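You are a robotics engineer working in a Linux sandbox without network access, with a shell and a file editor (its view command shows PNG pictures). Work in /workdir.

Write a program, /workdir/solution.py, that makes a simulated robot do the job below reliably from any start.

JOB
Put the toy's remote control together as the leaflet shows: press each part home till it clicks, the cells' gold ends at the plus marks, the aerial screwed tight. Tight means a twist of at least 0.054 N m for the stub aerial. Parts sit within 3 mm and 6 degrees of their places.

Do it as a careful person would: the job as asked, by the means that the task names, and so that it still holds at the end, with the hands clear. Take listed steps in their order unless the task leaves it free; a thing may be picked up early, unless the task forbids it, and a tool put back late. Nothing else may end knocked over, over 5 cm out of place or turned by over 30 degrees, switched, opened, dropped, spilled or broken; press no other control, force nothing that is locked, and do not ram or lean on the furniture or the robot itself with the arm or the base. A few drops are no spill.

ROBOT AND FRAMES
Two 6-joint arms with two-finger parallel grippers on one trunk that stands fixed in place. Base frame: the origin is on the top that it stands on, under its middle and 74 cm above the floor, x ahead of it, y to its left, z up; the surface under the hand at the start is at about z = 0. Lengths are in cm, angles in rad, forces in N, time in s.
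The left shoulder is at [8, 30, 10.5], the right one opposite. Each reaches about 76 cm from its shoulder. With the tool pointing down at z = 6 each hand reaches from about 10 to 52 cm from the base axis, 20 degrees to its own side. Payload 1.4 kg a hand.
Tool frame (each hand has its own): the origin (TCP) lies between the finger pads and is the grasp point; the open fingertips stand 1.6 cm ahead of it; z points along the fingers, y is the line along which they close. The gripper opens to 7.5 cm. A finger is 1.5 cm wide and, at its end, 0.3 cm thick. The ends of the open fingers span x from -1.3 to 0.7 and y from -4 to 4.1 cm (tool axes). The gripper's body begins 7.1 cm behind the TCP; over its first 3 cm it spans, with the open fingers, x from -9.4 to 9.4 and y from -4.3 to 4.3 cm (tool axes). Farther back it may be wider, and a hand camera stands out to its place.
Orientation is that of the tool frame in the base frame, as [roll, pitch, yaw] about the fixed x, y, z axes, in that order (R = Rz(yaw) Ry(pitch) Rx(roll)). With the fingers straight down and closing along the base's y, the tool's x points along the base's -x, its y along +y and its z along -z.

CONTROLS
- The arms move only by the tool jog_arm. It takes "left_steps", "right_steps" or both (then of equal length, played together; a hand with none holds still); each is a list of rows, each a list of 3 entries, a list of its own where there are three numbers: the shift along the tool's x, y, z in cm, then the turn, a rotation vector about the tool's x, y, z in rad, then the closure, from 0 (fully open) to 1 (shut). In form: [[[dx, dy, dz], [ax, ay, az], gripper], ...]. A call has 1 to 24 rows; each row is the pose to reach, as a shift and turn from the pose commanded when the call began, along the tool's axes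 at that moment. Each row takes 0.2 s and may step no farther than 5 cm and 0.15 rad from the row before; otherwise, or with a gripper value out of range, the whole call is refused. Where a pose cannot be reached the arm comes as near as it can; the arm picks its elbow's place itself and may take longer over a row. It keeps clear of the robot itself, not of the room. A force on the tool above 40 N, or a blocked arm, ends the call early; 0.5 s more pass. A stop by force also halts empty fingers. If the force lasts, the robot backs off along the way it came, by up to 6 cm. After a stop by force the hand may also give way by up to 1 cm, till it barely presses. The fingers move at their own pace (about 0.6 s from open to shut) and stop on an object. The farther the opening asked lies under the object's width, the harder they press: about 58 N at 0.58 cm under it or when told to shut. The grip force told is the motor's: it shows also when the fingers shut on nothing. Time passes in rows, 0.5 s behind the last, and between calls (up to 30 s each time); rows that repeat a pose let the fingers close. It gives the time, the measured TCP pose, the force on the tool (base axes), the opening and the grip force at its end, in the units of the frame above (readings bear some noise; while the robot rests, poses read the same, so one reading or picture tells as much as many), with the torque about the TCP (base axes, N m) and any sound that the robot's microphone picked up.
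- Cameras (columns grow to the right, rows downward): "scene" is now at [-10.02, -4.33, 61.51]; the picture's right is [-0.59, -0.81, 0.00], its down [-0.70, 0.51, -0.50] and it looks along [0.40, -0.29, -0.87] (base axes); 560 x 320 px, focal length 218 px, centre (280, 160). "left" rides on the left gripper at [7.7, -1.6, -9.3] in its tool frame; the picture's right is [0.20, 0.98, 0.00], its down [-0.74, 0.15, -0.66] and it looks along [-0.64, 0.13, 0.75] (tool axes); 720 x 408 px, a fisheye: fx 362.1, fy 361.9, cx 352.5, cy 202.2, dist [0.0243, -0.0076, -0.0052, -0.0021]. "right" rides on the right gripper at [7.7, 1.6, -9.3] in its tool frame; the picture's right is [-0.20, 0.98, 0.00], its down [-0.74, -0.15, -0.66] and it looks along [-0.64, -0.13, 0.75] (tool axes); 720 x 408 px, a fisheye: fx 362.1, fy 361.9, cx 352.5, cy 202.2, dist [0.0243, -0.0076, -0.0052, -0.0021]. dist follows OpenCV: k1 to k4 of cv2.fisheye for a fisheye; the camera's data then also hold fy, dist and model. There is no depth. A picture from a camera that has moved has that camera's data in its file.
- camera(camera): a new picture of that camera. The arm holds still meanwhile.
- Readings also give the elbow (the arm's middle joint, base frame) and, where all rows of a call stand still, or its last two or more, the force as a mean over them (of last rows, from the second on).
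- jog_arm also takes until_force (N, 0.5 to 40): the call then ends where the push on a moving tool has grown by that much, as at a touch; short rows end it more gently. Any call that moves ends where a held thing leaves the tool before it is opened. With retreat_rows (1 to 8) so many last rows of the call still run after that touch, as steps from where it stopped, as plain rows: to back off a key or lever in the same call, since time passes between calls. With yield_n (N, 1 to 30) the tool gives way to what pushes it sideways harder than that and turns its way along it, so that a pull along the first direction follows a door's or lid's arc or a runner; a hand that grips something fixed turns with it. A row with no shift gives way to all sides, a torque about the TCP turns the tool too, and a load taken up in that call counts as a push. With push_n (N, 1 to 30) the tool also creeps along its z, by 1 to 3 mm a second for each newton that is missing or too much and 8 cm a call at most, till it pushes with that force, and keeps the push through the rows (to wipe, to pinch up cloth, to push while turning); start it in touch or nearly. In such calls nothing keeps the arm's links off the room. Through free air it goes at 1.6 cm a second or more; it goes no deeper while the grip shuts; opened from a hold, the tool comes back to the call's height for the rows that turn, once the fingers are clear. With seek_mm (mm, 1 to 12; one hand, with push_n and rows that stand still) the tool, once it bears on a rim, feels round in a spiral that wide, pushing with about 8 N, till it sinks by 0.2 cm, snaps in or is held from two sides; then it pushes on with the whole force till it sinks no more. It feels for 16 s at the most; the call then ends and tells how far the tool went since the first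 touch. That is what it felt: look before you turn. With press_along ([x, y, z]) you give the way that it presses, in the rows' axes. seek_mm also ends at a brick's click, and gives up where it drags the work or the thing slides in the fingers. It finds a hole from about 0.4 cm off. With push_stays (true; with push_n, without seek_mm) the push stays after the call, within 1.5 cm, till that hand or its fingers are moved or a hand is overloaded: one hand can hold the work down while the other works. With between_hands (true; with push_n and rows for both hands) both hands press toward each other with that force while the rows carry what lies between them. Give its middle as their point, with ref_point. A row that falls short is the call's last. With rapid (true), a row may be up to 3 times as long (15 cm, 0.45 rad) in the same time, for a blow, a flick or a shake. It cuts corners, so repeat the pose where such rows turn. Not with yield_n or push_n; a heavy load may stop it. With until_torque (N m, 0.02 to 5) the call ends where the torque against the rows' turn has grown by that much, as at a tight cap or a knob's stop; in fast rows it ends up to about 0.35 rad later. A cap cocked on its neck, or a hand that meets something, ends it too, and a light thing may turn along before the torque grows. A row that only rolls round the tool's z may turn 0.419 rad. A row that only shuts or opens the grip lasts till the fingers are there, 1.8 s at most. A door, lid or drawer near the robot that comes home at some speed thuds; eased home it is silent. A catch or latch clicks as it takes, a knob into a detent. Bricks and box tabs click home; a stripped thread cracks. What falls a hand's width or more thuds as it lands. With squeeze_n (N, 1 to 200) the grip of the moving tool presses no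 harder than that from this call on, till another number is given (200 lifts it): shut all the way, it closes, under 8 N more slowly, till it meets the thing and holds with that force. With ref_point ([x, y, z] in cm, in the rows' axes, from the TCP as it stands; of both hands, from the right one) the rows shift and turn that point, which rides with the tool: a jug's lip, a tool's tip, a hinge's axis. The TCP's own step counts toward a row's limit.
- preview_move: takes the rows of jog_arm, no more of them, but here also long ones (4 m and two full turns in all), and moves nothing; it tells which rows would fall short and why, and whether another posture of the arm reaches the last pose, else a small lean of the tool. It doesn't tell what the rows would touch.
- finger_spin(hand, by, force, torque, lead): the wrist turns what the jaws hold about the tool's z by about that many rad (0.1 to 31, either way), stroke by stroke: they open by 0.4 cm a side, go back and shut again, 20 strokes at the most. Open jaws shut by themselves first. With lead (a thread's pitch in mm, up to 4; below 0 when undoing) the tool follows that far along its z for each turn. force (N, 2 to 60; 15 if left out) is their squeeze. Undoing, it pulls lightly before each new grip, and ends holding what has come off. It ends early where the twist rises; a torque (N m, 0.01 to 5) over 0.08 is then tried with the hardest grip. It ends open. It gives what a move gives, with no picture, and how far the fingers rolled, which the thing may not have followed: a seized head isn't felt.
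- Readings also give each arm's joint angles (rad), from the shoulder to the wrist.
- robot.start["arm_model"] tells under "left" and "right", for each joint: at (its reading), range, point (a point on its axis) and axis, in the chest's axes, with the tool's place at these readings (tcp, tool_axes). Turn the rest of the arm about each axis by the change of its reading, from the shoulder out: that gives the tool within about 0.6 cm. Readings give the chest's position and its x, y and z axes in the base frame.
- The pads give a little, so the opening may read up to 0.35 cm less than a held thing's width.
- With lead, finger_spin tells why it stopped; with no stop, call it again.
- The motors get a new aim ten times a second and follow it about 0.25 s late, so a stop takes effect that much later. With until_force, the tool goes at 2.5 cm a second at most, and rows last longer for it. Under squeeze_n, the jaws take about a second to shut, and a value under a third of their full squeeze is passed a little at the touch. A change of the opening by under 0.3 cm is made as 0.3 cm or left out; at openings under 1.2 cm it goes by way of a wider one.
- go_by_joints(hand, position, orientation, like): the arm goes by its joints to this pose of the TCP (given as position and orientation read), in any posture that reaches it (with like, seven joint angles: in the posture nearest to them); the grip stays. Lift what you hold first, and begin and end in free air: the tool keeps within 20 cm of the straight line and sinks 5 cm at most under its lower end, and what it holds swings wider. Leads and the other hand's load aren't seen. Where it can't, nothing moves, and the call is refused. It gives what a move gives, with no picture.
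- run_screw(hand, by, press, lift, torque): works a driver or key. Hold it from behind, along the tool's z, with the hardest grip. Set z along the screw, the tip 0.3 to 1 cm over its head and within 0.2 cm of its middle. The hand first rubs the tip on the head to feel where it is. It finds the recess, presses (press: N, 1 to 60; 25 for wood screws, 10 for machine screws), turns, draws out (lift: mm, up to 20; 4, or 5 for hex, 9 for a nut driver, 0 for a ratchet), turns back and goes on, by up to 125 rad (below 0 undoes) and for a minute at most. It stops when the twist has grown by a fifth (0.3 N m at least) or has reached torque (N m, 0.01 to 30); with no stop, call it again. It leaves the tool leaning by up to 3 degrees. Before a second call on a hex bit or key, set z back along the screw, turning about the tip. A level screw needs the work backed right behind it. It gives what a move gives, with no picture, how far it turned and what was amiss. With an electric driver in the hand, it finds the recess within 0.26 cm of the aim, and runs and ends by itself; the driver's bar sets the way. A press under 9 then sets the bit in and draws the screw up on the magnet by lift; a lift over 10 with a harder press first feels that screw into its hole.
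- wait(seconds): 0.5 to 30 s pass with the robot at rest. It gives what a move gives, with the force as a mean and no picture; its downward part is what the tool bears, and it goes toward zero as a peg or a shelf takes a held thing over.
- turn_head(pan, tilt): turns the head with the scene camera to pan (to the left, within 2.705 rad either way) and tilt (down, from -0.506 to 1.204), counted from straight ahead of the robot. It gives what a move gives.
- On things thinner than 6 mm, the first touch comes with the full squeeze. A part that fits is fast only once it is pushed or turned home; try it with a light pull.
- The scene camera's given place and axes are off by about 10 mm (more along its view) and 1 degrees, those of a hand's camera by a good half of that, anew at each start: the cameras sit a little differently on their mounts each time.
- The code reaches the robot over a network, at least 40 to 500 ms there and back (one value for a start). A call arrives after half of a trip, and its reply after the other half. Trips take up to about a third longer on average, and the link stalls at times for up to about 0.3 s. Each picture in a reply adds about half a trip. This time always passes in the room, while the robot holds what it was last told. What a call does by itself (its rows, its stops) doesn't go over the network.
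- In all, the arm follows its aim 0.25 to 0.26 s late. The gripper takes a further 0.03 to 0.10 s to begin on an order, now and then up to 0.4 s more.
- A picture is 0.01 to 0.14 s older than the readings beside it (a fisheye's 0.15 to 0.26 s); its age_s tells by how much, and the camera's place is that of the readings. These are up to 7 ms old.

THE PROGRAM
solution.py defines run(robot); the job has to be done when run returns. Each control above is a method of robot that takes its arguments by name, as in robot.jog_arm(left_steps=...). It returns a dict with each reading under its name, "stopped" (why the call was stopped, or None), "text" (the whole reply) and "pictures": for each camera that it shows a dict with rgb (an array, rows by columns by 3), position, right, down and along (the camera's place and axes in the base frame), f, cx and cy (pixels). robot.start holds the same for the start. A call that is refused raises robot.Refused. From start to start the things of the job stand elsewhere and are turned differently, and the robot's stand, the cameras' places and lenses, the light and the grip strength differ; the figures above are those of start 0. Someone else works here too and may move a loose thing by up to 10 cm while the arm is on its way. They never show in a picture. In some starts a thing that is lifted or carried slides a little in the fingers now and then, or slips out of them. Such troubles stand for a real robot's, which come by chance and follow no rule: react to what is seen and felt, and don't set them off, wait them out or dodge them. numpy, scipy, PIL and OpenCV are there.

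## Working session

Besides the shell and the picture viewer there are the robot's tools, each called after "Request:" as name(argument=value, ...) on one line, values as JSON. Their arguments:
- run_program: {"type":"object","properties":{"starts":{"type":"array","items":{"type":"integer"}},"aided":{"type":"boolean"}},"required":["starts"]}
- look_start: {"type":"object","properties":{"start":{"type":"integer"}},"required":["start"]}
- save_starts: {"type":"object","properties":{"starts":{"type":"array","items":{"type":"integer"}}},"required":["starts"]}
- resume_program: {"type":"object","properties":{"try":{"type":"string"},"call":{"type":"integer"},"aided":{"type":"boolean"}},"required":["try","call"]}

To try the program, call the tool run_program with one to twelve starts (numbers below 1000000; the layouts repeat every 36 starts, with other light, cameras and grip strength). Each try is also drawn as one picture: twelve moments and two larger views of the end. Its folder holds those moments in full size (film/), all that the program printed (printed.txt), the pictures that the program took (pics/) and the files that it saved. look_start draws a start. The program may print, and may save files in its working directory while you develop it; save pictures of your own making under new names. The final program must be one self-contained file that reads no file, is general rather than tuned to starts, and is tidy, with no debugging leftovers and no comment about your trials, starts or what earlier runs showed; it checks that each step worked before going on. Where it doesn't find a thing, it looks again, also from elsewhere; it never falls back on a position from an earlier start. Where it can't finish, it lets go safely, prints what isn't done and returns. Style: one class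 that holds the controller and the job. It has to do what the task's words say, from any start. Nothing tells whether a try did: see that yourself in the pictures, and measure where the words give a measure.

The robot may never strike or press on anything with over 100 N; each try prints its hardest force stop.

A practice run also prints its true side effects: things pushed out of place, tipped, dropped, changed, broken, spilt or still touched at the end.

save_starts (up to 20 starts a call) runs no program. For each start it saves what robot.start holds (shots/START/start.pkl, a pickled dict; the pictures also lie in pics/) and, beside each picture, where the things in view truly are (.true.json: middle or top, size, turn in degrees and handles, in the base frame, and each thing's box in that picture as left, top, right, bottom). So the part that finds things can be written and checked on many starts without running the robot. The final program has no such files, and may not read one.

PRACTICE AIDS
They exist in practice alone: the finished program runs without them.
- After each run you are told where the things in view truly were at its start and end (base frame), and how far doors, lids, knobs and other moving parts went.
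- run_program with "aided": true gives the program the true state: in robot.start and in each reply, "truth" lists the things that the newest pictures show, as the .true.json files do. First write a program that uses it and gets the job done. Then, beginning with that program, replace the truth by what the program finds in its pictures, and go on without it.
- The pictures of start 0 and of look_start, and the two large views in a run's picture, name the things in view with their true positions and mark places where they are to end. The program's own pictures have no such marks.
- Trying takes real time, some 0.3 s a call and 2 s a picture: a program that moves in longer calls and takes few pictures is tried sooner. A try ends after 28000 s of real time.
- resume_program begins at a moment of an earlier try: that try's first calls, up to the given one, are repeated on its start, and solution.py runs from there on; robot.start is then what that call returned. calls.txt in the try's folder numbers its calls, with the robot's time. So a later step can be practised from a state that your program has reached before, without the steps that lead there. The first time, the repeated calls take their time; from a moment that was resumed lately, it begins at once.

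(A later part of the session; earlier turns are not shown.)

```bash
cd /workdir && cat src/j_job.py
```

```text
    # ------------------------------------------------------------ the job

    def station_costs(self, poses):
        """How awkward the work would be with the case at each of the poses.

        A part may be set in with the hand either way round, but for the cell next to the aerial and the face cover,
        past which each hand's camera sees the case from one side only.
        """
        holds = [flat(x, BOARD_ROW) @ grasp(0, 2.0, yaw) for x in (0, 4.1, -4.1) for yaw in (0, PI)]
        holds += [pose((x, CELL_ROW, 1.2), CELL_TILT * EX) @ grasp(0, 0, yaw)
                  for x, yaw in ((-2.8, 0), (-2.8, PI), (2.8, PI - 0.1), (2.8, PI + 0.1))]
        holds += [flat(STUD, BOARD_ROW) @ grasp(0, 3.4, yaw) for yaw in np.arange(-1.8, 1.9, 0.45)]
        tools = (poses[:, None] @ np.array(holds)).reshape(-1, 4, 4)
        costs = np.array([self.awkwardness(arm, tools, 2.5, self.remote()).reshape(len(poses), -1)
                          for arm in self.arms.values()])
        cover = np.minimum(np.minimum(costs[0, :, 0], costs[1, :, 1]), 0 if self.face.fast else 4)
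        parts, cell = np.minimum(costs[..., 2:8:2], costs[..., 3:8:2]), costs[..., 8:10].max(2)
        turning = (costs[..., 10:] < 1.3).sum(2).max(0)
        if self.thread is not None:
            parts, turning = parts[..., 2:], 6
        return (np.minimum(parts.min(0), 6).sum(1) + 0.3 * np.minimum(parts.max(0), 3).sum(1)
                + cover + np.minimum(cell.min(0), 3) + 0.6 * np.maximum(6 - turning, 0) ** 1.5)

    def settle_case(self, patience):
        """Moves the case to where both hands can work on it, unless it lies level and about as well where it is."""
        self.find(self.case)
        spots = []
        for poses in self.free_spots(self.case):
            if len(spots) < 9 and all(np.linalg.norm(poses[0][:2, 3] - other[0][:2, 3]) > 3.5 for other in spots):
                spots.append(poses)
        poses = np.vstack([self.case.pose[None]] + spots)
        costs = self.station_costs(poses) + 6 * (poses[:, 2, 2] < np.cos(LEVEL))
        self.trace("station", (costs[0], costs.min(), poses[costs.argmin()][:2, 3], yaw_of(poses[costs.argmin()])))
        if costs[0] > costs.min() + patience:
            better = costs < costs.min() + patience / 2
            plan = self.fetch(self.case, poses[better], self.remote(), extra=2 * costs[better])
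            self.set_down(plan.arm, poses[better][plan.goal])
            self.find(self.case)
        self.station = self.case.pose

    def seats(self, place):
        """The poses in which a part may sit on a place; a cell's gold end belongs at the plus mark."""
        if place.name != "cell":
            yaws = np.arange(0, 2 * PI - 0.01, KINDS[place.name].period or PI / 6)
            return [place.pose @ flat(0, 0, 0, yaw) for yaw in yaws]
        plus = self.plus[int(place.pose[0, 3] < 0)]
        if abs(plus) < 0.3:
            raise RuntimeError("the plus mark can't be made out")
        return [place.pose @ flat(0, 0, 0, PI * (plus < 0))]

    def demands(self, place):
        """The goals for a part that is to go on a place, what lies in the fingers' way, and how tool poses suit."""
        sweeps = {hand: self.sweep(arm) for hand, arm in self.arms.items() if place.name == "aerial"}

        def suits(arm, tools):
            yaws = np.arctan2(*-(inverse(self.case.pose) @ tools)[:, 1::-1, 0].T)
            if sweeps:
                first, last = sweeps[arm.hand]
                return abs(yaws - first) + 3 * (2.4 - first + last)
            blind = (place.name == "face cover") & ((inverse(self.case.pose) @ tools @ arm.mount)[:, 1, 3] > BOARD_ROW)
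            return np.where(place.free | (abs(np.sin(yaws)) < 0.3), 6.0 * blind, np.inf)

        tilt = pose(place.pose[:3, 3], place.tilt * EX) @ pose(-place.pose[:3, 3])
        return Rec(tilt=tilt, goals=self.case.pose @ tilt @ self.seats(place), suits=suits,
                   skip=[t for t in self.remote() if t.name != "aerial"])

    def tip_over(self, part, demands):
        """Tips a part that does not stand over an edge, till it falls upright or at least onto its side."""
        standing, fallen = new_thing(upright(part.name)), part.kind.fallen
        onward = self.place_costs(standing, demands.goals, demands.skip, demands.suits).min(0)
        onward += [hold.cost for hold in GRASPS[standing.name]]
        spots = []
        for poses in self.free_spots(part, part.pose[:2, 3])[:1] + self.free_spots(part):
            if len(spots) < 5 and all(np.linalg.norm(poses[0][:2, 3] - other[0][:2, 3]) > 5 for other in spots):
                spots.append(poses)
        poses, ways = np.vstack(spots), len(part.kind.tipped)
        further = (self.place_costs(standing, poses, [part]) + onward).min((1, 2))
        goals = (poses[:, None] @ part.kind.tipped).reshape(-1, 4, 4)
        plan = self.fetch(part, goals, extra=np.repeat(np.minimum(further, 5), ways))
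        self.set_down(plan.arm, goals[plan.goal])
        reshape(part, fallen)
        part.pose = poses[plan.goal // ways]
        self.find(part)
        if part.name != fallen:
            raise RuntimeError(f"the {standing.name} has fallen another way")

    def bring(self, part, place):
        """Takes a part to its place and puts it on its pins."""
        self.find(part)
        self.allow_for(part)
        demands = self.demands(place)
        while part.name != place.name:
            self.tip_over(part, demands)
        plan = self.fetch(part, demands.goals, demands.skip, demands.suits)
        arm, seat = plan.arm, self.seats(place)[plan.goal]
        part.in_tool = part.anchor = part.in_tool @ inverse(demands.tilt @ seat) @ seat
        self.approach(arm, place, seat)
        (self.lay_on if place.entered is None else self.insert)(arm, place, seat)
        if part.name == "aerial":
            arm.held = part.holder = None
            part.seated = seat
            return
        if part.name == "cell":
            self.clear_rim(arm)
        if arm.held is not None:
            self.let_go(arm, 0.45 if part.name == "cell" else 0.7)
        part.fast = self.clicked
        part.seated = seat if part.fast or place.spot is None else shifted(seat, 0.4 * EZ)
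        if part.name == "cell":
            self.unwedge(arm, place)
        self.rise(arm, 3.2 if part.name == "cell" else 4.5)
        self.sight(self.snap(arm), self.case)

    def sits(self, part, seat):
        """Tells whether a picture shows the part in its seat."""
        shot = self.snap(self.busy)
        self.sight(shot, self.case)
        T = inverse(shot.camera) @ self.case.pose @ seat
        prior = belief(T, (0.1, 0.1, 0.05, 0.02, 0.02, 0.02))
        found = self.rate(shot, part, T, prior, (10, 6, 4, 2.5, 1.5), self.remote_in(shot))
        self.trace("seat", (part.name, round(found.quality, 2), round(found.score, 2), offset(T, found.pose)))
        return found.merit > 0.9 and np.linalg.norm(offset(T, found.pose)[:2]) < 0.25

    def fasten(self, part, place):
        """Makes a part that lies on its place sit home; if it won't, it is taken for loose again."""
        seat = max(self.seats(place), key=lambda seat: np.sum(seat[:3, :3] * part.seated[:3, :3]))
        if place.spot is not None and not self.clicked:
            if place.entered is None and part.pushes % 3:
                self.square_up()
            self.push_home(place)
        part.fast = self.clicked or place.spot is None and self.sits(part, seat)
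        if part.fast:
            part.seated = seat
            return
        part.pushes += 1
        if part.pushes % (3 if place.entered is None else 2) == 0:
            self.tumble(part)
        raise RuntimeError(f"the {part.name} does not sit home")

    def tighten(self, part, place):
        """Screws down the aerial, which sits on its stud."""
        if self.thread is None:
            self.thread = Rec(left=THREAD - 0.6, twists=[])
            part.seated, part.fast = shifted(place.pose, -0.2 * EZ), True
            self.put(self.case, self.case.pose)
        arm = self.busy
        if arm.closure < 1:
            arm = max(self.arms.values(), key=lambda a: np.subtract(*self.sweep(a)))
            over = [within_reach(arm, shifted(self.on_stud(self.sweep(arm)[0]), height * EZ)) for height in (8.5, 4)]
            self.set_opening(arm, 3.2)
            self.travel(arm, over[0])
            self.sight(self.snap(arm), self.case)
            self.move(arm, over[1])
            self.regrip(arm)
        self.run_down(arm)
        part.seated[2, 3] = 2.63
        twist = self.screw_tight(arm)
        self.set_opening(arm, 2.0)
        self.rise(arm, 2)
        self.set_opening(arm, 3.2)
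        self.rise(arm, 7)
        if twist < 1.2 * TIGHT:
            raise RuntimeError("the aerial is not tight")

    def fit_part(self, place):
        part = next((t for t in self.things if t.place is place), None)
        if part is None:
            spare = [t for t in self.things if t.place is None and upright(t.name) == place.name]
            part = min(spare, key=lambda t: np.inf if t.pose is None else self.beyond(self.case, t.pose[:2, 3]))
            part.place, self.clicked = place, False
        loose, failures = part.seated is None, len(self.shunned)
        if loose and failures:
            self.tumble(part)
        displaced = loose and failures < 4 and np.linalg.norm(offset(self.station, self.case.pose)[:2]) > 3
        in_way = loose and part.handled and (part.pose is None or self.beyond(self.case, part.pose[:2, 3]) < 2)
        if not in_way and (displaced or failures in (4, 8)):
            self.settle_case(1.5 if displaced else 0.5)
        if loose:
            self.bring(part, place)
        if part.name == "aerial":
            self.tighten(part, place)
        elif not part.fast:
            self.fasten(part, place)

    def press_again(self, places, count):
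        """Presses at one place after the other, using up the list, till that many parts are latched."""
        while places and self.latched < count:
            self.clicked = False
            self.push_home(places.pop())
        if self.latched < count:
            print("A part has come loose and does not click home again.")
            self.latched = count

    def secure(self, fitted):
        """Sees to it that each part with a latch has clicked once more than it has popped loose.

        The sound does not tell which part it was, so those that no cover hides are tried, covers first.
        """
        places = [place for place in fitted if place.spot is not None]
        covers = [place for place in places if place.name.endswith("cover")]
        bare = [place for place in places
                if place.pose[2, 3] > 3 or all(cover.pose[1, 3] * place.pose[1, 3] < 0 for cover in covers)]
        self.attempt(self.press_again, 2 * (bare + covers), len(places))

    def free_hands(self):
        """Puts down what a hand still holds, and lifts the hands."""
        for arm in self.arms.values():
            part = arm.held
            if part is not None and self.empty(arm):
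                self.let_go(arm, 2.5)
                self.put(part, flat(*part.pose[:2, 3], part.kind.stand, yaw_of(part.pose)))
                part.trust = 0.0
            elif part is not None and self.sticks(arm):
                self.leave_stuck(arm)
            elif part is not None:
                self.rise(arm, 3)
                self.put_aside(arm)
            elif 0.2 < self.opening(arm) and arm.closure == 1:
                self.set_opening(arm, self.opening(arm) + 0.7)
            if self.tool(arm)[2, 3] < 12:
                self.rise(arm, 13 - self.tool(arm)[2, 3])

    def put_aside(self, arm):
        part = arm.held
        for poses in self.free_spots(part, self.tool(arm)[:2, 3])[::3]:
            costs = self.awkwardness(arm, poses @ inverse(part.in_tool), self.opening(arm) + 1.2, [part])
            if costs.min() < 2:
                return self.set_down(arm, poses[costs.argmin()])
        raise RuntimeError(f"there is no room for the {part.name}")

    def attempt(self, step, *arguments):
        """Does a step; where it goes wrong, frees the hands, looks for the case again and begins anew."""
        self.shunned = []
        for failures in range(12):
            try:
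                if failures:
                    self.free_hands()
                    if self.tuned():
                        self.find(self.case)
                return step(*arguments)
            except TROUBLES as trouble:
                self.trace("TROUBLE", trouble)
                self.shunned.append((self.busy.hand, self.tool(self.busy)))
                last = trouble
        raise last

    def stand_back(self):
        """Ends with empty, lifted hands. A part that can't be put aside is lowered and let go where it is."""
        for in_place in (False, False, True):
            try:
                for arm in self.arms.values():
                    if in_place and arm.held is not None:
                        self.touch(arm, rows=24)
                        self.let_go(arm)
                return self.free_hands()
            except TROUBLES as trouble:
                last = trouble
        print(f"The hands are not clear because {last}.")

    def work(self):
        done = 0
        try:
            for arm in self.arms.values():
                self.attempt(self.calibrate_camera, arm)
            self.attempt(self.survey)
            self.attempt(self.take_stock)
            self.attempt(self.settle_case, 1.5)
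            for place in PLACES:
                self.attempt(self.fit_part, place)
                done += 1
                self.secure(PLACES[:done])
        except TROUBLES as trouble:
            print(f"Stopped because {trouble}. Not done: " + ", ".join(place.name for place in PLACES[done:]))
        self.stand_back()


def run(robot):
    Assembler(robot).work()
```

```bash
cd /workdir && sed -n 440,545p runs/092_start281/log.txt | cut -c1-170
```

```text
      truth [([6.45, 1.31, 7.0], [3.4, 10.6], -83, 0)]
   pull c499 ((1.18), [(0.8), (0.79)])
   sticks False [([6.58, 1.27, 8.2], [4.6, 11.8], -83, 0)]
   touch c501 6.9 1.15 3.43 -0.06 -0.64 0.2 F -0.6 -1.1 3.8 o 1.26
 loc 502 l case q0.76 s0.55 n1517 [18.01, 8.09, 0.17, -1.0, 0.37, -30.47] e0.2 0.2s
 held 502 aerial () q0.76 s0.68 n108 d [0.03, -0.0, -0.01] [-0.1, -0.5, 0.0] open 1.26
   miss c502 [0.04, -0.09, 0.4] [0.5, -0.8, -0.1]
   TAP c502 6.9 1.06 3.4 0.46 -0.81 -0.07 F -0.6 -1.1 3.8 o 1.26
      truth [([6.77, 1.15, 7.0], [3.4, 10.6], -83, 1)]
   press c503 6.89 1.08 3.27 0.46 -0.81 -0.13 F 0.9 -0.1 10.5 o 1.26
   press c504 6.92 0.99 3.36 0.27 -0.89 -0.23 F 0.2 1.0 2.9 o 1.26
   pull c507 ((1.04), [(0.8), (0.79)])
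   sticks False [([6.91, 1.12, 8.1], [4.4, 11.7], -83, 1)]
   touch c509 7.05 1.02 3.42 0.12 -0.95 0.18 F 0.9 0.3 4.2 o 1.26
 loc 510 l case q0.77 s0.55 n1514 [18.06, 8.06, 0.18, -1.02, 0.37, -30.49] e0.1 0.2s
 held 510 aerial () q0.78 s0.67 n112 d [0.03, -0.01, -0.01] [-0.0, 0.1, 0.0] open 1.26
   miss c510 [0.12, -0.16, 0.42] [0.1, -0.9, 0.2]
   TAP c510 6.98 0.99 3.42 0.07 -0.9 0.16 F 0.9 0.3 4.2 o 1.26
      truth [([6.91, 1.12, 7.0], [3.4, 10.6], -83, 1)]
   pull c513 ((1.22), [(0.8), (0.79)])
   sticks False [([7.05, 1.08, 8.3], [4.7, 11.9], -83, 1)]
   touch c515 6.94 1.09 3.38 -0.21 -0.7 -0.15 F 0.2 -0.9 5.1 o 1.26
 loc 516 l case q0.80 s0.55 n1551 [18.04, 8.07, 0.17, -1.07, 0.35, -30.61] e0.2 0.2s
 held 516 aerial () q0.81 s0.68 n114 d [0.01, -0.0, -0.01] [-0.0, -0.0, 0.1] open 1.26
   miss c516 [0.11, -0.06, 0.41] [-0.1, -0.7, -0.1]
   TAP c516 6.97 1.09 3.41 -0.12 -0.66 -0.09 F 0.2 -0.9 5.1 o 1.26
      truth [([6.86, 1.2, 7.0], [3.4, 10.6], -83, 1)]
   pull c519 ((1.16), [(0.79), (0.78)])
   sticks False [([6.91, 1.12, 8.2], [4.6, 11.8], -83, 1)]
   touch c521 7.11 1.1 3.39 -0.47 -0.92 0.17 F 0.1 -0.6 4.6 o 1.26
 loc 522 l case q0.79 s0.56 n1522 [18.05, 8.05, 0.14, -1.06, 0.3, -30.48] e0.2 0.2s
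 held 522 aerial () q0.80 s0.68 n112 d [0.01, -0.0, -0.02] [-0.0, 0.0, 0.0] open 1.26
   miss c522 [0.23, -0.07, 0.42] [-0.5, -0.8, -0.0]
   TAP c522 7.09 1.08 3.42 -0.48 -0.84 0.0 F 0.1 -0.6 4.6 o 1.26
      truth [([6.94, 1.26, 7.0], [3.4, 10.6], -83, 1)]
   pull c525 ((1.03), [(0.76), (0.76)])
   sticks False [([6.94, 1.26, 8.1], [4.5, 11.7], -83, 1)]
   touch c527 7.09 1.1 3.42 -0.13 -0.86 0.03 F 0.6 -0.6 4.9 o 1.26
 loc 528 l case q0.79 s0.57 n1500 [17.98, 8.03, 0.16, -1.01, 0.35, -30.7] e0.2 0.2s
 held 528 aerial () q0.82 s0.69 n115 d [0.01, 0.0, -0.01] [-0.0, 0.0, 0.0] open 1.26
   miss c528 [0.27, 0.02, 0.42] [-0.2, -0.9, 0.2]
   TAP c528 7.13 1.17 3.42 -0.19 -0.87 0.24 F 0.6 -0.6 4.9 o 1.26
      truth [([7.03, 1.31, 7.0], [3.4, 10.6], -83, 1)]
   pull c531 ((1.09), [(0.77), (0.78)])
   sticks False [([7.08, 1.22, 8.1], [4.5, 11.7], -83, 1)]
   touch c533 6.98 1.04 3.38 -0.21 -0.93 0.07 F 1.2 -0.3 4.8 o 1.26
 loc 534 l case q0.79 s0.56 n1521 [17.95, 7.99, 0.14, -0.99, 0.4, -30.74] e0.2 0.2s
 held 534 aerial () q0.83 s0.69 n114 d [0.0, 0.0, -0.01] [-0.0, 0.0, 0.0] open 1.26
   miss c534 [0.12, -0.06, 0.42] [-0.2, -0.9, 0.1]
   TAP c534 6.98 1.09 3.42 -0.24 -0.94 0.07 F 1.2 -0.3 4.8 o 1.26
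      truth [([6.86, 1.2, 7.0], [3.4, 10.6], -83, 1)]
   pull c537 ((1.05), [(0.78), (0.78)])
   sticks False [([7.0, 1.17, 8.1], [4.5, 11.7], -83, 1)]
   touch c539 7.03 1.02 3.42 -0.23 -0.95 0.07 F 1.0 0.1 3.5 o 1.26
 loc 540 l case q0.76 s0.55 n1547 [18.01, 8.03, 0.15, -0.98, 0.29, -30.66] e0.2 0.2s
 held 540 aerial () q0.84 s0.70 n114 d [0.01, -0.01, -0.02] [0.0, -0.1, -0.0] open 1.26
   miss c540 [0.15, -0.21, 0.42] [-0.2, -0.9, 0.0]
   TAP c540 7.01 0.94 3.42 -0.18 -0.9 0.01 F 1.0 0.1 3.5 o 1.26
      truth [([6.96, 1.03, 7.0], [3.4, 10.6], -83, 1)]
   pull c543 ((1.01), [(0.8), (0.8)])
   sticks False [([6.96, 1.03, 8.0], [4.4, 11.7], -83, 1)]
   touch c545 7.02 0.95 3.4 -0.26 -1.25 0.02 F -0.1 -0.2 4.3 o 1.26
 loc 546 l case q0.76 s0.56 n1529 [18.03, 8.03, 0.13, -0.97, 0.29, -30.68] e0.2 0.2s
 held 546 aerial () q0.81 s0.71 n110 d [0.0, 0.0, -0.01] [-0.0, -0.0, 0.0] open 1.26
   miss c546 [0.14, -0.21, 0.42] [-0.2, -1.2, 0.0]
   TAP c546 7.0 0.94 3.42 -0.24 -1.22 0.03 F -0.1 -0.2 4.3 o 1.26
      truth [([6.91, 1.12, 7.0], [3.4, 10.6], -83, 1)]
   pull c549 ((1.06), [(0.76), (0.77)])
   sticks False [([6.91, 1.12, 8.1], [4.5, 11.7], -83, 1)]
   touch c551 7.12 1.08 3.41 0.16 -0.85 -0.12 F 0.1 -0.2 4.5 o 1.26
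 loc 552 l case q0.77 s0.55 n1523 [18.05, 8.07, 0.14, -0.95, 0.29, -30.7] e0.2 0.2s
 held 552 aerial () q0.85 s0.69 n113 d [0.02, 0.0, -0.01] [-0.0, 0.1, -0.0] open 1.26
   miss c552 [0.24, -0.12, 0.41] [0.1, -0.8, -0.1]
   TAP c552 7.1 1.03 3.41 0.05 -0.76 -0.08 F 0.1 -0.2 4.5 o 1.26
      truth [([7.05, 1.08, 7.0], [3.4, 10.6], -83, 1)]
   pull c555 ((1.23), [(0.63), (0.78)])
   sticks False [([7.13, 1.14, 8.3], [4.6, 11.9], -83, 1)]
   touch c558 6.95 0.94 3.4 -0.28 -0.76 -0.1 F 0.7 0.2 6.8 o 1.26
 loc 559 l case q0.78 s0.56 n1548 [18.01, 8.03, 0.14, -1.0, 0.35, -30.7] e0.2 0.2s
 held 559 aerial () q0.81 s0.69 n110 d [-0.0, -0.0, -0.01] [-0.0, -0.2, 0.0] open 1.26
   miss c559 [0.1, -0.17, 0.43] [-0.1, -0.9, -0.1]
   TAP c559 6.96 0.98 3.43 -0.06 -0.88 -0.12 F 0.7 0.2 6.8 o 1.26
      truth [([6.91, 1.12, 7.0], [3.4, 10.6], -83, 1)]
   pull c562 ((1.05), [(0.78), (0.78)])
   sticks False [([6.96, 1.03, 8.1], [4.5, 11.7], -83, 1)]
   touch c564 6.91 1.05 3.39 -0.08 -0.67 -0.06 F 0.4 0.4 4.6 o 1.26
 loc 565 l case q0.78 s0.55 n1542 [18.03, 8.05, 0.13, -0.99, 0.39, -30.66] e0.2 0.2s
 held 565 aerial () q0.82 s0.69 n114 d [0.02, 0.0, -0.02] [-0.0, 0.0, -0.0] open 1.26
   miss c565 [0.03, -0.15, 0.43] [-0.1, -0.7, -0.1]
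   TAP c565 6.89 1.0 3.43 -0.1 -0.65 -0.08 F 0.4 0.4 4.6 o 1.26
      truth [([6.82, 1.07, 7.0], [3.4, 10.6], -83, 1)]
   pull c568 ((1.23), [(0.77), (0.78)])
   sticks False [([7.05, 1.08, 8.3], [4.7, 11.9], -83, 1)]
   touch c570 7.15 1.24 3.42 -0.07 -0.52 0.03 F -0.2 0.2 3.6 o 1.26
 loc 571 l case q0.79 s0.57 n1500 [18.06, 8.07, 0.14, -1.05, 0.35, -30.63] e0.2 0.2s
 held 571 aerial () q0.84 s0.69 n112 d [0.03, -0.01, -0.02] [0.0, 0.1, -0.1] open 1.26
   miss c571 [0.27, 0.02, 0.42] [-0.1, -0.5, 0.1]
   TAP c571 7.13 1.17 3.42 -0.1 -0.48 0.09 F -0.2 0.2 3.6 o 1.26
      truth [([7.03, 1.31, 7.0], [3.4, 10.6], -83, 1)]
   TROUBLE c571 the aerial does not go onto its pins
      at insert:1914 < bring:2363 < fit_part:2444
   pull c574 ((1.06), [(0.77), (0.79)])
   sticks False [([7.03, 1.31, 8.1], [4.4, 11.7], -83, 1)]
   touch c578 3.92 9.08 0.11 0.45 0.91 -89.22 F 0.8 -1.9 3.4 o 1.26
 loc 583 l case q0.76 s0.58 n1054 [17.88, 8.16, 0.15, -0.54, 0.37, -30.91] e0.4 0.3s
 loc 585 l case q0.82 s0.62 n940 [18.27, 8.25, 0.09, -0.47, 0.5, -30.54] e0.3 0.3s
```

```bash
cd /workdir && cat src/h_handle.py
```

```text
    # ------------------------------------------------------------ picking and placing

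    def aim(self, arm, point, **view):
        """Points a hand's camera at a spot, with the fingers out of the way; tells whether that could be done."""
        if arm.closure > 0.8 and arm.held is None:
            self.set_opening(arm, 3)
        tool = self.vantage(arm, point, **view)
        if tool is None:
            return False
        try:
            self.travel(arm, tool)
        except RuntimeError:
            return False
        return True

    def touch(self, arm, force=2.5, rows=6):
        """Creeps straight down till the tool bears with that force."""
        self.case.group = None
        for push in (force, force + 1):
            self.jog(arm, [np.zeros(6)] * rows, True, push_n=push, press_along=(-self.tool(arm)[2, :3]).tolist())
            if self.reading[arm.hand + "_ft_force"][2] > 0.8 * force:
                break

    def bear(self, arm, start, end, turn=0.0):
        """Takes the downward force at the fingertips from start to end, and turns them clockwise about the upright.

        Each joint is aimed as far beyond its place as the force will bend it, so that the push stays straight.
        """
        self.case.group, tool = None, self.tool(arm)
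        tips = pose(carry(tool, (0.05, 0, TIP)))
        shares = np.r_[np.linspace(0, 1, max(5, int(turn / 0.125) + 2)), 1, 1]
        turns = np.array([flat(0, 0, 0, -turn * share) for share in shares])
        joints = backward(arm, tips @ turns @ inverse(tips) @ tool)
        joints -= [(start + share * (end - start)) * jacobian(arm, posture, tips[:3, 3])[2] / STIFFNESS
                   for share, posture in zip(shares, joints)]
        poses = forward(arm, joints - arm.bias)
        return self.jog(arm, [offset(poses[0], row) for row in poses[1:]], True)

    def press(self, arm, forces, lowest=-np.inf):
        """Presses harder and harder on what the tool touches, and eases off again.

        It ends at a click, or where the fingertips sink below the lowest height in the case, having slid off.
        """
        load = 0
        for force in forces:
            load = force if self.bear(arm, load, force) else 0
            if self.clicked or not load or self.lowest_tip(arm, self.case.pose) + GIVE * load < lowest:
                break
        if load:
            self.bear(arm, load, 0)

    def lowest_tip(self, arm, frame=np.eye(4)):
        corners = [(x, side * (self.opening(arm) / 2 + 0.15), TIP) for x in (-0.3, 0.7) for side in (1, -1)]
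        return carry(inverse(frame) @ self.tool(arm), corners)[:, 2].min()

    def sight(self, shot, thing):
        """Finds a thing anew, keeping the turn that the plan counts on."""
        before, name = thing.pose, thing.name
        if self.locate(shot, thing, anywhere=True) is None or thing.name != name:
            raise RuntimeError(f"the {name} is not where it was")
        turn = yaw_of(thing.pose) - yaw_of(before)
        period = thing.kind.period
        self.put(thing, thing.pose @ flat(0, 0, 0, (wrap(turn, period) if period else 0) - turn))

    def pick(self, thing, plan):
        """Takes a thing. A touch on the ground beside it tells how far along the line of sight it lies."""
        arm, hold = plan.arm, plan.hold
        self.set_opening(arm, plan.opening)
        support = self.support(thing, thing.pose[:2, 3])
        back, feels = not support.raised, hold.feels and support.firm
        self.travel(arm, withdrawn(thing.pose @ plan.approach, thing.kind.lift, back))
        planned = thing.pose
        for height in (2.2, 0.2 if feels else 0.0):
            shot = self.snap(arm)
            self.sight(shot, thing)
            if np.linalg.norm(offset(planned, thing.pose) * (1, 1, 0, 0, 0, 6)) > 2.5:
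                raise RuntimeError(f"the {thing.name} has been moved")
            self.move(arm, withdrawn(thing.pose @ plan.approach, height, back), within=0.15)
        if feels:
            self.touch(arm)
            higher = self.lowest_tip(arm) - hold.ground - thing.pose[2, 3]
            self.trace("floor", higher)
            if higher > 1.1:
                raise RuntimeError(f"the fingers met something beside the {thing.name}")
            sight = thing.pose[:3, 3] - shot.camera[:3, 3]
            self.put(thing, shifted(thing.pose, sight * higher / min(sight[2], -3)))
            self.move(arm, thing.pose @ plan.approach, within=0.15)
        thing.handled = True
        self.grip(arm, GRIP)
        in_tool = inverse(self.tool(arm)) @ thing.pose
        self.trace("hold", offset(inverse(hold.tool), in_tool))
        if abs(arm.span - hold.width + 0.1) > min(0.35, hold.width / 2):
            raise RuntimeError(f"the grip on the {thing.name} failed")
        ideal = inverse(hold.tool)
        slip = np.r_[(in_tool - ideal)[:3, 3], rotvec(in_tool[:3, :3] @ ideal[:3, :3].T)] * (1, 0, 1, 0, 1, 0)
        arm.held, thing.holder, thing.group = thing, arm.hand, None
        thing.in_tool = thing.anchor = pose(ideal[:3, 3] + slip[:3], rotation(slip[3:]) @ ideal[:3, :3])
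        if thing.astray and self.sticks(arm):
            self.leave_stuck(arm)
            raise RuntimeError(f"the {thing.name} sticks in the case")
        thing.astray = self.clicked = False
        self.rise(arm, 4.5, back)

    def sticks(self, arm):
        """Tells whether the part in the fingers is lodged in the case, by a light pull."""
        place, spot = arm.held.place, carry(inverse(self.case.pose) @ self.tool(arm), arm.held.in_tool[:3, 3])
        inside = place is not None and self.beyond(self.case, carry(self.case.pose, spot)) < 0
        return inside and spot[2] < place.pose[2, 3] + place.rim + 0.6 and self.lifts_case(arm, spot)

    def lifts_case(self, arm, spot, back=False):
        """Lifts the hand a little; if that spot of the case comes along, lowers both again."""
        start = self.tool(arm)
        self.move(arm, withdrawn(start, 1.3, back), within=0.2)
        shot = self.masked(self.snap(arm), self.case)
        along, behind = inverse(start @ arm.mount) @ self.case.pose, inverse(shot.camera) @ self.case.pose
        fits = [self.rate(shot, self.case, T, belief(T, [0.5] * 3 + [0.08] * 3), (10, 6, 4, 2.5, 1.5))
                for T in (along, behind)]
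        best = max(fits, key=lambda result: result.quality)
        gone = carry(inverse(best.pose) @ along, spot)[2] - spot[2]
        self.trace("pull", (round(gone, 2), [round(result.quality, 2) for result in fits]))
        if best.quality < 0.6 or gone > 0.6:
            return False
        self.move(arm, start, within=0.4)
        return True

    def leave_stuck(self, arm):
        part = arm.held
        self.let_go(arm, 0.45)
        part.seated = inverse(self.case.pose) @ part.pose
        reshape(part, upright(part.name))

    def set_down(self, arm, goal):
        """Sets the part in the fingers on the table."""
        part = arm.held
        tool = goal @ inverse(part.in_tool)
        self.travel(arm, shifted(tool, 4.5 * EZ))
        self.move(arm, shifted(tool, 0.7 * EZ))
        self.touch(arm)
        self.let_go(arm, min(1.2, GRASPS[part.name][0].spare))
        self.rise(arm, part.kind.lift)

    def check_held(self, shot, carried):
        """Measures how the part sits in the fingers; one that has been carried may have slid.

        A long part fits well even then, so it is sought more widely for as long as it stands out from the case. A true
        slide shows as a shift in the picture; a fit that differs in depth alone is a false one.
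        """
        part = shot.arm.held
        result = self.measure_held(shot)
        long, high = part.kind.high[0] > 2, self.height(shot.arm, np.eye(4)) > 4.5
        if long and high or (long or carried) and result.merit < 1.2:
            wider = self.measure_held(shot, True)
            sight, slide = unit(result.pose[:3, 3]), (wider.pose - result.pose)[:3, 3]
            shows = abs(sight @ slide) < 1.5 * np.linalg.norm(np.cross(sight, slide)) + 0.2
            if shows and wider.merit > result.merit + 0.15 and wider.quality > 0.55:
                result, part.anchor = wider, shot.arm.mount @ wider.pose
        part.in_tool = shot.arm.mount @ result.pose

    def compare(self, arm, seat, carried=False):
        """How far the part in the fingers is from a pose in the case's frame, by one picture of both."""
        shot = self.snap(arm)
        if self.locate(shot, self.case, anywhere=True) is None:
            raise RuntimeError("the case is not where it was")
        self.check_held(shot, carried)
        miss = offset(self.case.pose @ seat, self.tool(arm) @ arm.held.in_tool)
        self.trace("miss", miss)
        return miss

    def stroke(self, arm, goal, lift=1.6, aside=(0, 0)):
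        """Lifts the tool and lowers it to the goal, from that far aside.

        The joints' friction acts alike in every stroke, so it cancels.
        """
        start = self.tool(arm)
        top = pose((*goal[:2, 3] + aside, max(goal[2, 3] + lift, start[2, 3])), goal[:3, :3])
        raised = pose((*start[:2, 3], top[2, 3]), start[:3, :3])
        poses = np.vstack([[start], glide(start, raised, 2), glide(raised, top, 3), glide(top, goal, 6), [goal]])
        joints = backward(arm, poses)
        if leeway(arm, joints).min() < -0.01:
            raise RuntimeError("a pose is out of reach")
        poses = forward(arm, joints - arm.bias)
        self.jog(arm, [offset(poses[0], row) for row in poses[1:]], True)

    def steer(self, arm, seat, tolerance, tries):
        """Brings the part in the fingers to a pose in the case's frame."""
        for _ in range(tries):
            (self.move if tolerance > 0.3 else self.stroke)(arm, self.case.pose @ seat @ inverse(arm.held.in_tool))
            if self.off_by(arm.held, self.compare(arm, seat, True)) < tolerance:
                return

    def off_by(self, part, miss):
        return np.hypot(miss[0], abs(miss[1]) + part.kind.high[0] * abs(miss[5]))

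    def learn_depth(self, arm, excess):
        """The part bore on something that much earlier than expected: it lies farther along the line of sight."""
        part = arm.held
        sight = part.in_tool[:3, 3] - arm.mount[:3, 3]
        part.in_tool = part.anchor = shifted(part.in_tool, sight * excess / -(self.tool(arm)[2, :3] @ sight))

    def height(self, arm, seat):
        """How far the part in the fingers is above its seat, by the last picture and the readings since."""
        return offset(self.case.pose @ seat, self.tool(arm) @ arm.held.in_tool)[2]

    def approach(self, arm, place, seat):
        """Brings the part in the fingers to just above its place."""
        above = shifted(seat, (0, 1.5 * (place.name == "face cover"), 4.5))
        for _ in range(3):
            self.travel(arm, self.case.pose @ above @ inverse(arm.held.in_tool))
            if np.linalg.norm(self.compare(arm, above, True)[:2]) < 2:
                break
        self.steer(arm, shifted(seat, (place.rim + 1.4) * EZ), 0.5, 3)
        self.steer(arm, shifted(seat, (place.rim + 0.35) * EZ), 0.12, 3)

    def tap(self, arm, seat, shift, aside=(0, 0)):
        """Sets the part in the fingers lightly on the case, that far from its seat, and tells where it has landed."""
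        self.stroke(arm, self.case.pose @ seat @ pose(shift) @ inverse(arm.held.in_tool), aside=aside)
        self.touch(arm, 3.5)
        return self.compare(arm, seat)

    def insert(self, arm, place, seat):
        """Taps the part on its place till it sinks onto its pins, and presses it.

        The picture tells little of a small part's depth; its landings beside the pins do. A part that lands on the
        same spot wherever it is aimed is led there by its pins. The aerial is on its stud once the thread holds it.
        """
        part, small, threaded = arm.held, arm.held.kind.high[0] < 2, place.name == "aerial"
        spots = lattice(np.eye(3), (0.4, 0.4, 0), (16, 16, 0))
        odds = (1 + (spots ** 2).sum(1) / 0.15 ** 2) ** -2.5
        if place.spot is None:
            beside = 0.45 * part.in_tool[1, :3] * (1, 1, 0) + (place.rim - 0.2) * EZ
            self.learn_depth(arm, np.clip(self.tap(arm, seat, beside)[2] - place.rim, -0.3, 0.6))
        level, taps, doubted = place.rim - 0.2, [], not small
        while len(taps) < 12:
            if threaded and self.sticks(arm):
                return
            aim = spots[(np.exp(-((spots[:, None] - spots) ** 2).sum(2) / 0.1 ** 2) @ odds).argmax()]
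            miss = self.tap(arm, seat, aim + min(level, place.rim) * EZ)
            level = miss[2]
            taps.append((aim[:2], miss[:2]))
            aims, landings = np.linalg.norm(np.ptp(taps[-4:], axis=0), axis=1)
            if len(taps) > 3 and aims > 0.2 and landings < 0.1:
                self.learn_depth(arm, level - place.entered + 0.15)
                level = place.entered - 0.15
            promising = level < place.entered or np.linalg.norm(miss[:2] - aim[:2]) < 0.1
            if promising and not self.clicked:
                self.press(arm, place.pushes[:1 if len(taps) < 4 or np.linalg.norm(miss[:2]) > 0.15 else 3])
            if promising and not (self.clicked or threaded):
                sunk = self.height(arm, seat) < place.entered
                if not sunk:
                    level = self.compare(arm, seat)[2]
                    sunk = level < place.entered
                if sunk:
                    self.press(arm, place.pushes[1:])
                    if doubted or place.spot is None:
                        return
                    doubted = True
                    if not self.clicked:
                        level = self.compare(arm, seat)[2]
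            if self.clicked:
                return
            for spot, share in ((miss, 0.75), (aim, 0.3)):
                odds *= 1 - share * np.exp(-(((spots[:, :2] - spot[:2]) ** 2).sum(1) / 0.11 ** 2) ** 2)
            if small:
                excess = np.clip(0.7 * (level - place.rim), -0.1 - 0.25 * (level < place.entered), 0.3)
                self.learn_depth(arm, excess)
                level -= excess
        raise RuntimeError(f"the {part.name} does not go onto its pins")

    def lay_on(self, arm, place, seat):
        """Lays the battery cover over its pins, as deep as the face cover lets the fingers go, and drops it on them.

        It comes down at a slant and meets the face cover's side, which sets it straight.
        """
        part, height = arm.held, place.rim
        for tries in range(14):
            inward = -0.15 if height > place.rim + 0.45 else 0.15
            miss = self.tap(arm, seat, (0, inward, place.rim) @ seat[:3, :3], -0.8 * self.case.pose[:2, 1])
            height = miss[2]
            if height < place.rim + 0.2 + 0.02 * tries and self.off_by(part, miss) < 0.08 + 0.01 * tries:
                return self.drop(arm)
        raise RuntimeError("the battery cover does not go onto its pins")

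    def drop(self, arm):
        """Opens the fingers a little. A part that stays on top of its pins would topple, so it is gripped again."""
        part = arm.held
        self.let_go(arm, 0.45)
        shot = self.snap(arm)
        guesses = [inverse(shot.camera) @ shifted(part.pose, -depth * EZ) for depth in (0, 0.5)]
        fits = [self.rate(shot, part, T, belief(T, (0.02, 0.05, 0.3, 0.01, 0.01, 0.005)), others=self.remote_in(shot))
                for T in guesses]
        sunk = -offset(guesses[0], max(fits, key=lambda result: result.merit).pose)[2]
        self.trace("drop", round(sunk, 2))
        if sunk < 0.3:
            self.grip(arm, GRIP)
            if arm.span > 0.5:
                arm.held, part.holder = part, arm.hand
                raise RuntimeError(f"the {part.name} has not dropped onto its pins")

    def clear_rim(self, arm):
        """Lifts the fingertips over the case's rim, since they would jam in it if they opened there."""
        lack = RIM + 0.25 - self.lowest_tip(arm, self.case.pose)
        if lack > 0.1:
            self.move(arm, shifted(self.tool(arm), lack * EZ), within=0.1)

    def unwedge(self, arm, place):
        """Lifts the opened fingers off a cell. One may stay wedged beside the face cover, till they open wider."""
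        for _ in range(3):
            if not self.lifts_case(arm, place.pose[:3, 3]):
                return
            self.set_opening(arm, self.opening(arm) + 0.45)

    def let_go(self, arm, extra=0.7):
        part = arm.held
        self.put(part, self.tool(arm) @ part.in_tool)
        opening = min(self.opening(arm) + extra, 7.5)
        for _ in range(3):
            if self.set_opening(arm, opening) and self.opening(arm) > opening - 0.3:
                break
        arm.held = part.holder = part.group = None

    # ------------------------------------------------------------ working with shut fingertips

    def harmless(self, place=None):
        """The things of the remote that the fingertips may come near: the low ones and the one on that place."""
        return [t for t in self.remote() if t.place is place or t.name not in ("aerial", "knob", "switch")]

    def hover(self, tools, extra, skip, gap=0.0):
        """Brings the fingertips over the handiest of some tool poses in the case's frame; gives the arm and pose."""
        costs = np.add([self.awkwardness(arm, self.case.pose @ tools, gap, skip) for arm in self.arms.values()], extra)
        if not np.isfinite(np.min(costs)):
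            raise RuntimeError("no hand gets there")
        hand, way = np.unravel_index(np.argmin(costs), np.shape(costs))
        arm = self.arms[HANDS[hand]]
        self.set_opening(arm, gap)
        self.travel(arm, shifted(self.case.pose @ tools[way], 4.5 * EZ))
        self.sight(self.snap(arm), self.case)
        self.move(arm, shifted(self.case.pose @ tools[way], 2.2 * EZ))
        return arm, tools[way]

    def push_home(self, place):
        """Presses a part that lies on its place."""
        yaws = np.add.outer((0, PI), (0, 0.2, -0.2)).ravel() if place.gap else ROUND
        if place.name == "cell":
            yaws = np.r_[yaws, -ROUND[1:6]]
        ways = np.array([(yaw, pitch) for yaw in yaws for pitch in (0, 0.15, -0.15, 0.35, -0.35)])
        tools = np.array([flat(*place.spot) @ poke(*way) for way in ways])
        arm, tool = self.hover(tools, abs(np.sin(ways)) @ (2, 5), self.harmless(place), place.gap)
        for tries in range(6):
            self.stroke(arm, shifted(self.case.pose @ tool, 0.9 * EZ), 1.2)
            self.sight(self.snap(arm), self.case)
            miss = offset(self.case.pose @ tool, self.tool(arm))
            self.trace("tips", miss)
            if np.linalg.norm(miss[:2]) < 0.12 + 0.02 * tries:
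                break
        self.touch(arm)
        self.press(arm, PUSHES, place.spot[2] - 0.3)
        self.rise(arm, 4.5)

    def shove(self, spot, heading):
        """Sweeps the fingertips level up to a spot of the remote's outline, which pushes in what stands out there."""
        ways = np.array([(yaw, back, side) for yaw in (PI, PI / 2, -PI / 2) for back in (0, 0.2, 0.4, 0.6)
                         for side in (0, 0.25, -0.25, 0.5, -0.5)])
        tools = np.array([flat(*spot, heading) @ pose(-1.6 * EX, -back * EY) @ pose(turn=side * EX) @ poke(yaw, 0)
                          for yaw, back, side in ways])
        ahead, skip = rotation(heading * EZ)[:, 0], self.harmless()
        ends = [self.awkwardness(arm, self.case.pose @ shifted(tools, 1.85 * ahead), 0.0, skip)
                for arm in self.arms.values()]
        arm, tool = self.hover(tools, ends + abs(ways[:, 1:]).sum(1), skip)
        self.sight(self.snap(arm), self.case)
        self.move(arm, self.case.pose @ tool, within=0.15)
        self.case.group = None
        self.move(arm, self.case.pose @ shifted(tool, 1.85 * ahead), 0.3)
        self.move(arm, self.case.pose @ shifted(tool, 0.5 * ahead), within=0.6)
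        self.rise(arm, 4.5)

    def square_up(self):
        """Pushes the battery cover flush with the face cover's ends and side, so that it drops onto its pins.

        A side that no hand gets to is left out.
        """
        for spot, heading in (((7.5, -0.8, 2.05), PI), ((-7.5, -0.8, 2.05), 0), ((0, -3.1, 2.05), PI / 2)):
            try:
                self.shove(spot, heading)
            except RuntimeError as trouble:
                self.trace("left out", trouble)
                self.free_hands()

    # ------------------------------------------------------------ the aerial's thread

    def on_stud(self, yaw):
        """The tool with its fingertips around the aerial's foot; at yaw 0 they flare away from the knob beside it."""
        return self.case.pose @ flat(STUD, BOARD_ROW) @ grasp(0, 3.4, yaw)

    def sweep(self, arm):
        """The first and the last yaw of the longest clockwise stroke that the arm can make on the aerial."""
        yaws = np.arange(1.8, -1.9, -0.2)
        costs = self.awkwardness(arm, np.array([self.on_stud(yaw) for yaw in yaws]), 2.0, self.remote(), 1.5)
        spans = [(yaws[a], yaws[b]) for a in range(len(yaws)) for b in range(a, min(a + 13, len(yaws)))
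                 if (costs[a:b + 1] < 1.3).all()]
        return max(spans, key=lambda span: span[0] - span[1] - 0.002 * abs(sum(span)), default=(yaws[0], yaws[0]))

    def regrip(self, arm):
        """Takes the aerial's foot anew, at the beginning of a stroke."""
        yaw = self.sweep(arm)[0]
        self.set_opening(arm, 2.0)
        self.move(arm, pose((*self.tool(arm)[:2, 3], self.on_stud(yaw)[2, 3] + 1.2), self.tool(arm)[:3, :3]), within=1)
        self.move(arm, shifted(self.on_stud(yaw), 1.2 * EZ), within=0.3)
        self.sight(self.snap(arm), self.case)
        self.move(arm, self.on_stud(yaw), within=0.15)
        self.grip(arm, GRIP)
        if abs(self.opening(arm) - 1.28) > 0.25:
            raise RuntimeError("the fingers missed the aerial")

    def twist(self, arm):
        return np.mean([self.call("wait", seconds=0.5)[arm.hand + "_torque"][2] for _ in range(8)])

    def run_down(self, arm):
        """Turns the aerial down its thread in long strokes till near the end, and reads the twist that this takes."""
        thread = self.thread
        while thread.left > 0.1:
            start, case = yaw_of(self.tool(arm)), yaw_of(self.case.pose)
            span = -yaw_of(inverse(self.on_stud(self.sweep(arm)[1])) @ self.tool(arm))
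            self.bear(arm, 0, 10)
            self.bear(arm, 10, 10, min(max(span, 0.4), 2.4, thread.left + 0.1))
            turn = wrap(start - yaw_of(self.tool(arm)))
            thread.left -= turn
            if thread.left < 6 or not thread.twists:
                thread.twists.append(self.twist(arm))
            self.bear(arm, 10, 0)
            self.regrip(arm)
            dragged = wrap(case - yaw_of(self.case.pose))
            thread.left = thread.left + dragged if dragged < 0.5 * turn + 0.1 else 0
        self.trace("free", np.round(thread.twists, 3))

    def screw_tight(self, arm):
        """Turns the aerial in short steps till it is tight, and gives the twist beyond that of the free thread.

        The hand bears down meanwhile, which keeps the case from turning along.
        """
        most, case = 0, yaw_of(self.case.pose)
        for _ in range(12):
            span = -yaw_of(inverse(self.on_stud(self.sweep(arm)[1])) @ self.tool(arm))
            self.bear(arm, 0, 19)
            for _ in range(int(np.clip(span / 0.12, 3, 6))):
                self.bear(arm, 19, 19, 0.12)
                most = max(most, self.twist(arm) - np.median(self.thread.twists))
                self.trace("twist", round(most, 3))
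                if most > 1.5 * TIGHT:
                    break
            self.bear(arm, 19, 0)
            if most > 1.5 * TIGHT:
                break
            self.regrip(arm)
            if wrap(case - yaw_of(self.case.pose)) > 0.3:
                break
        return most
```

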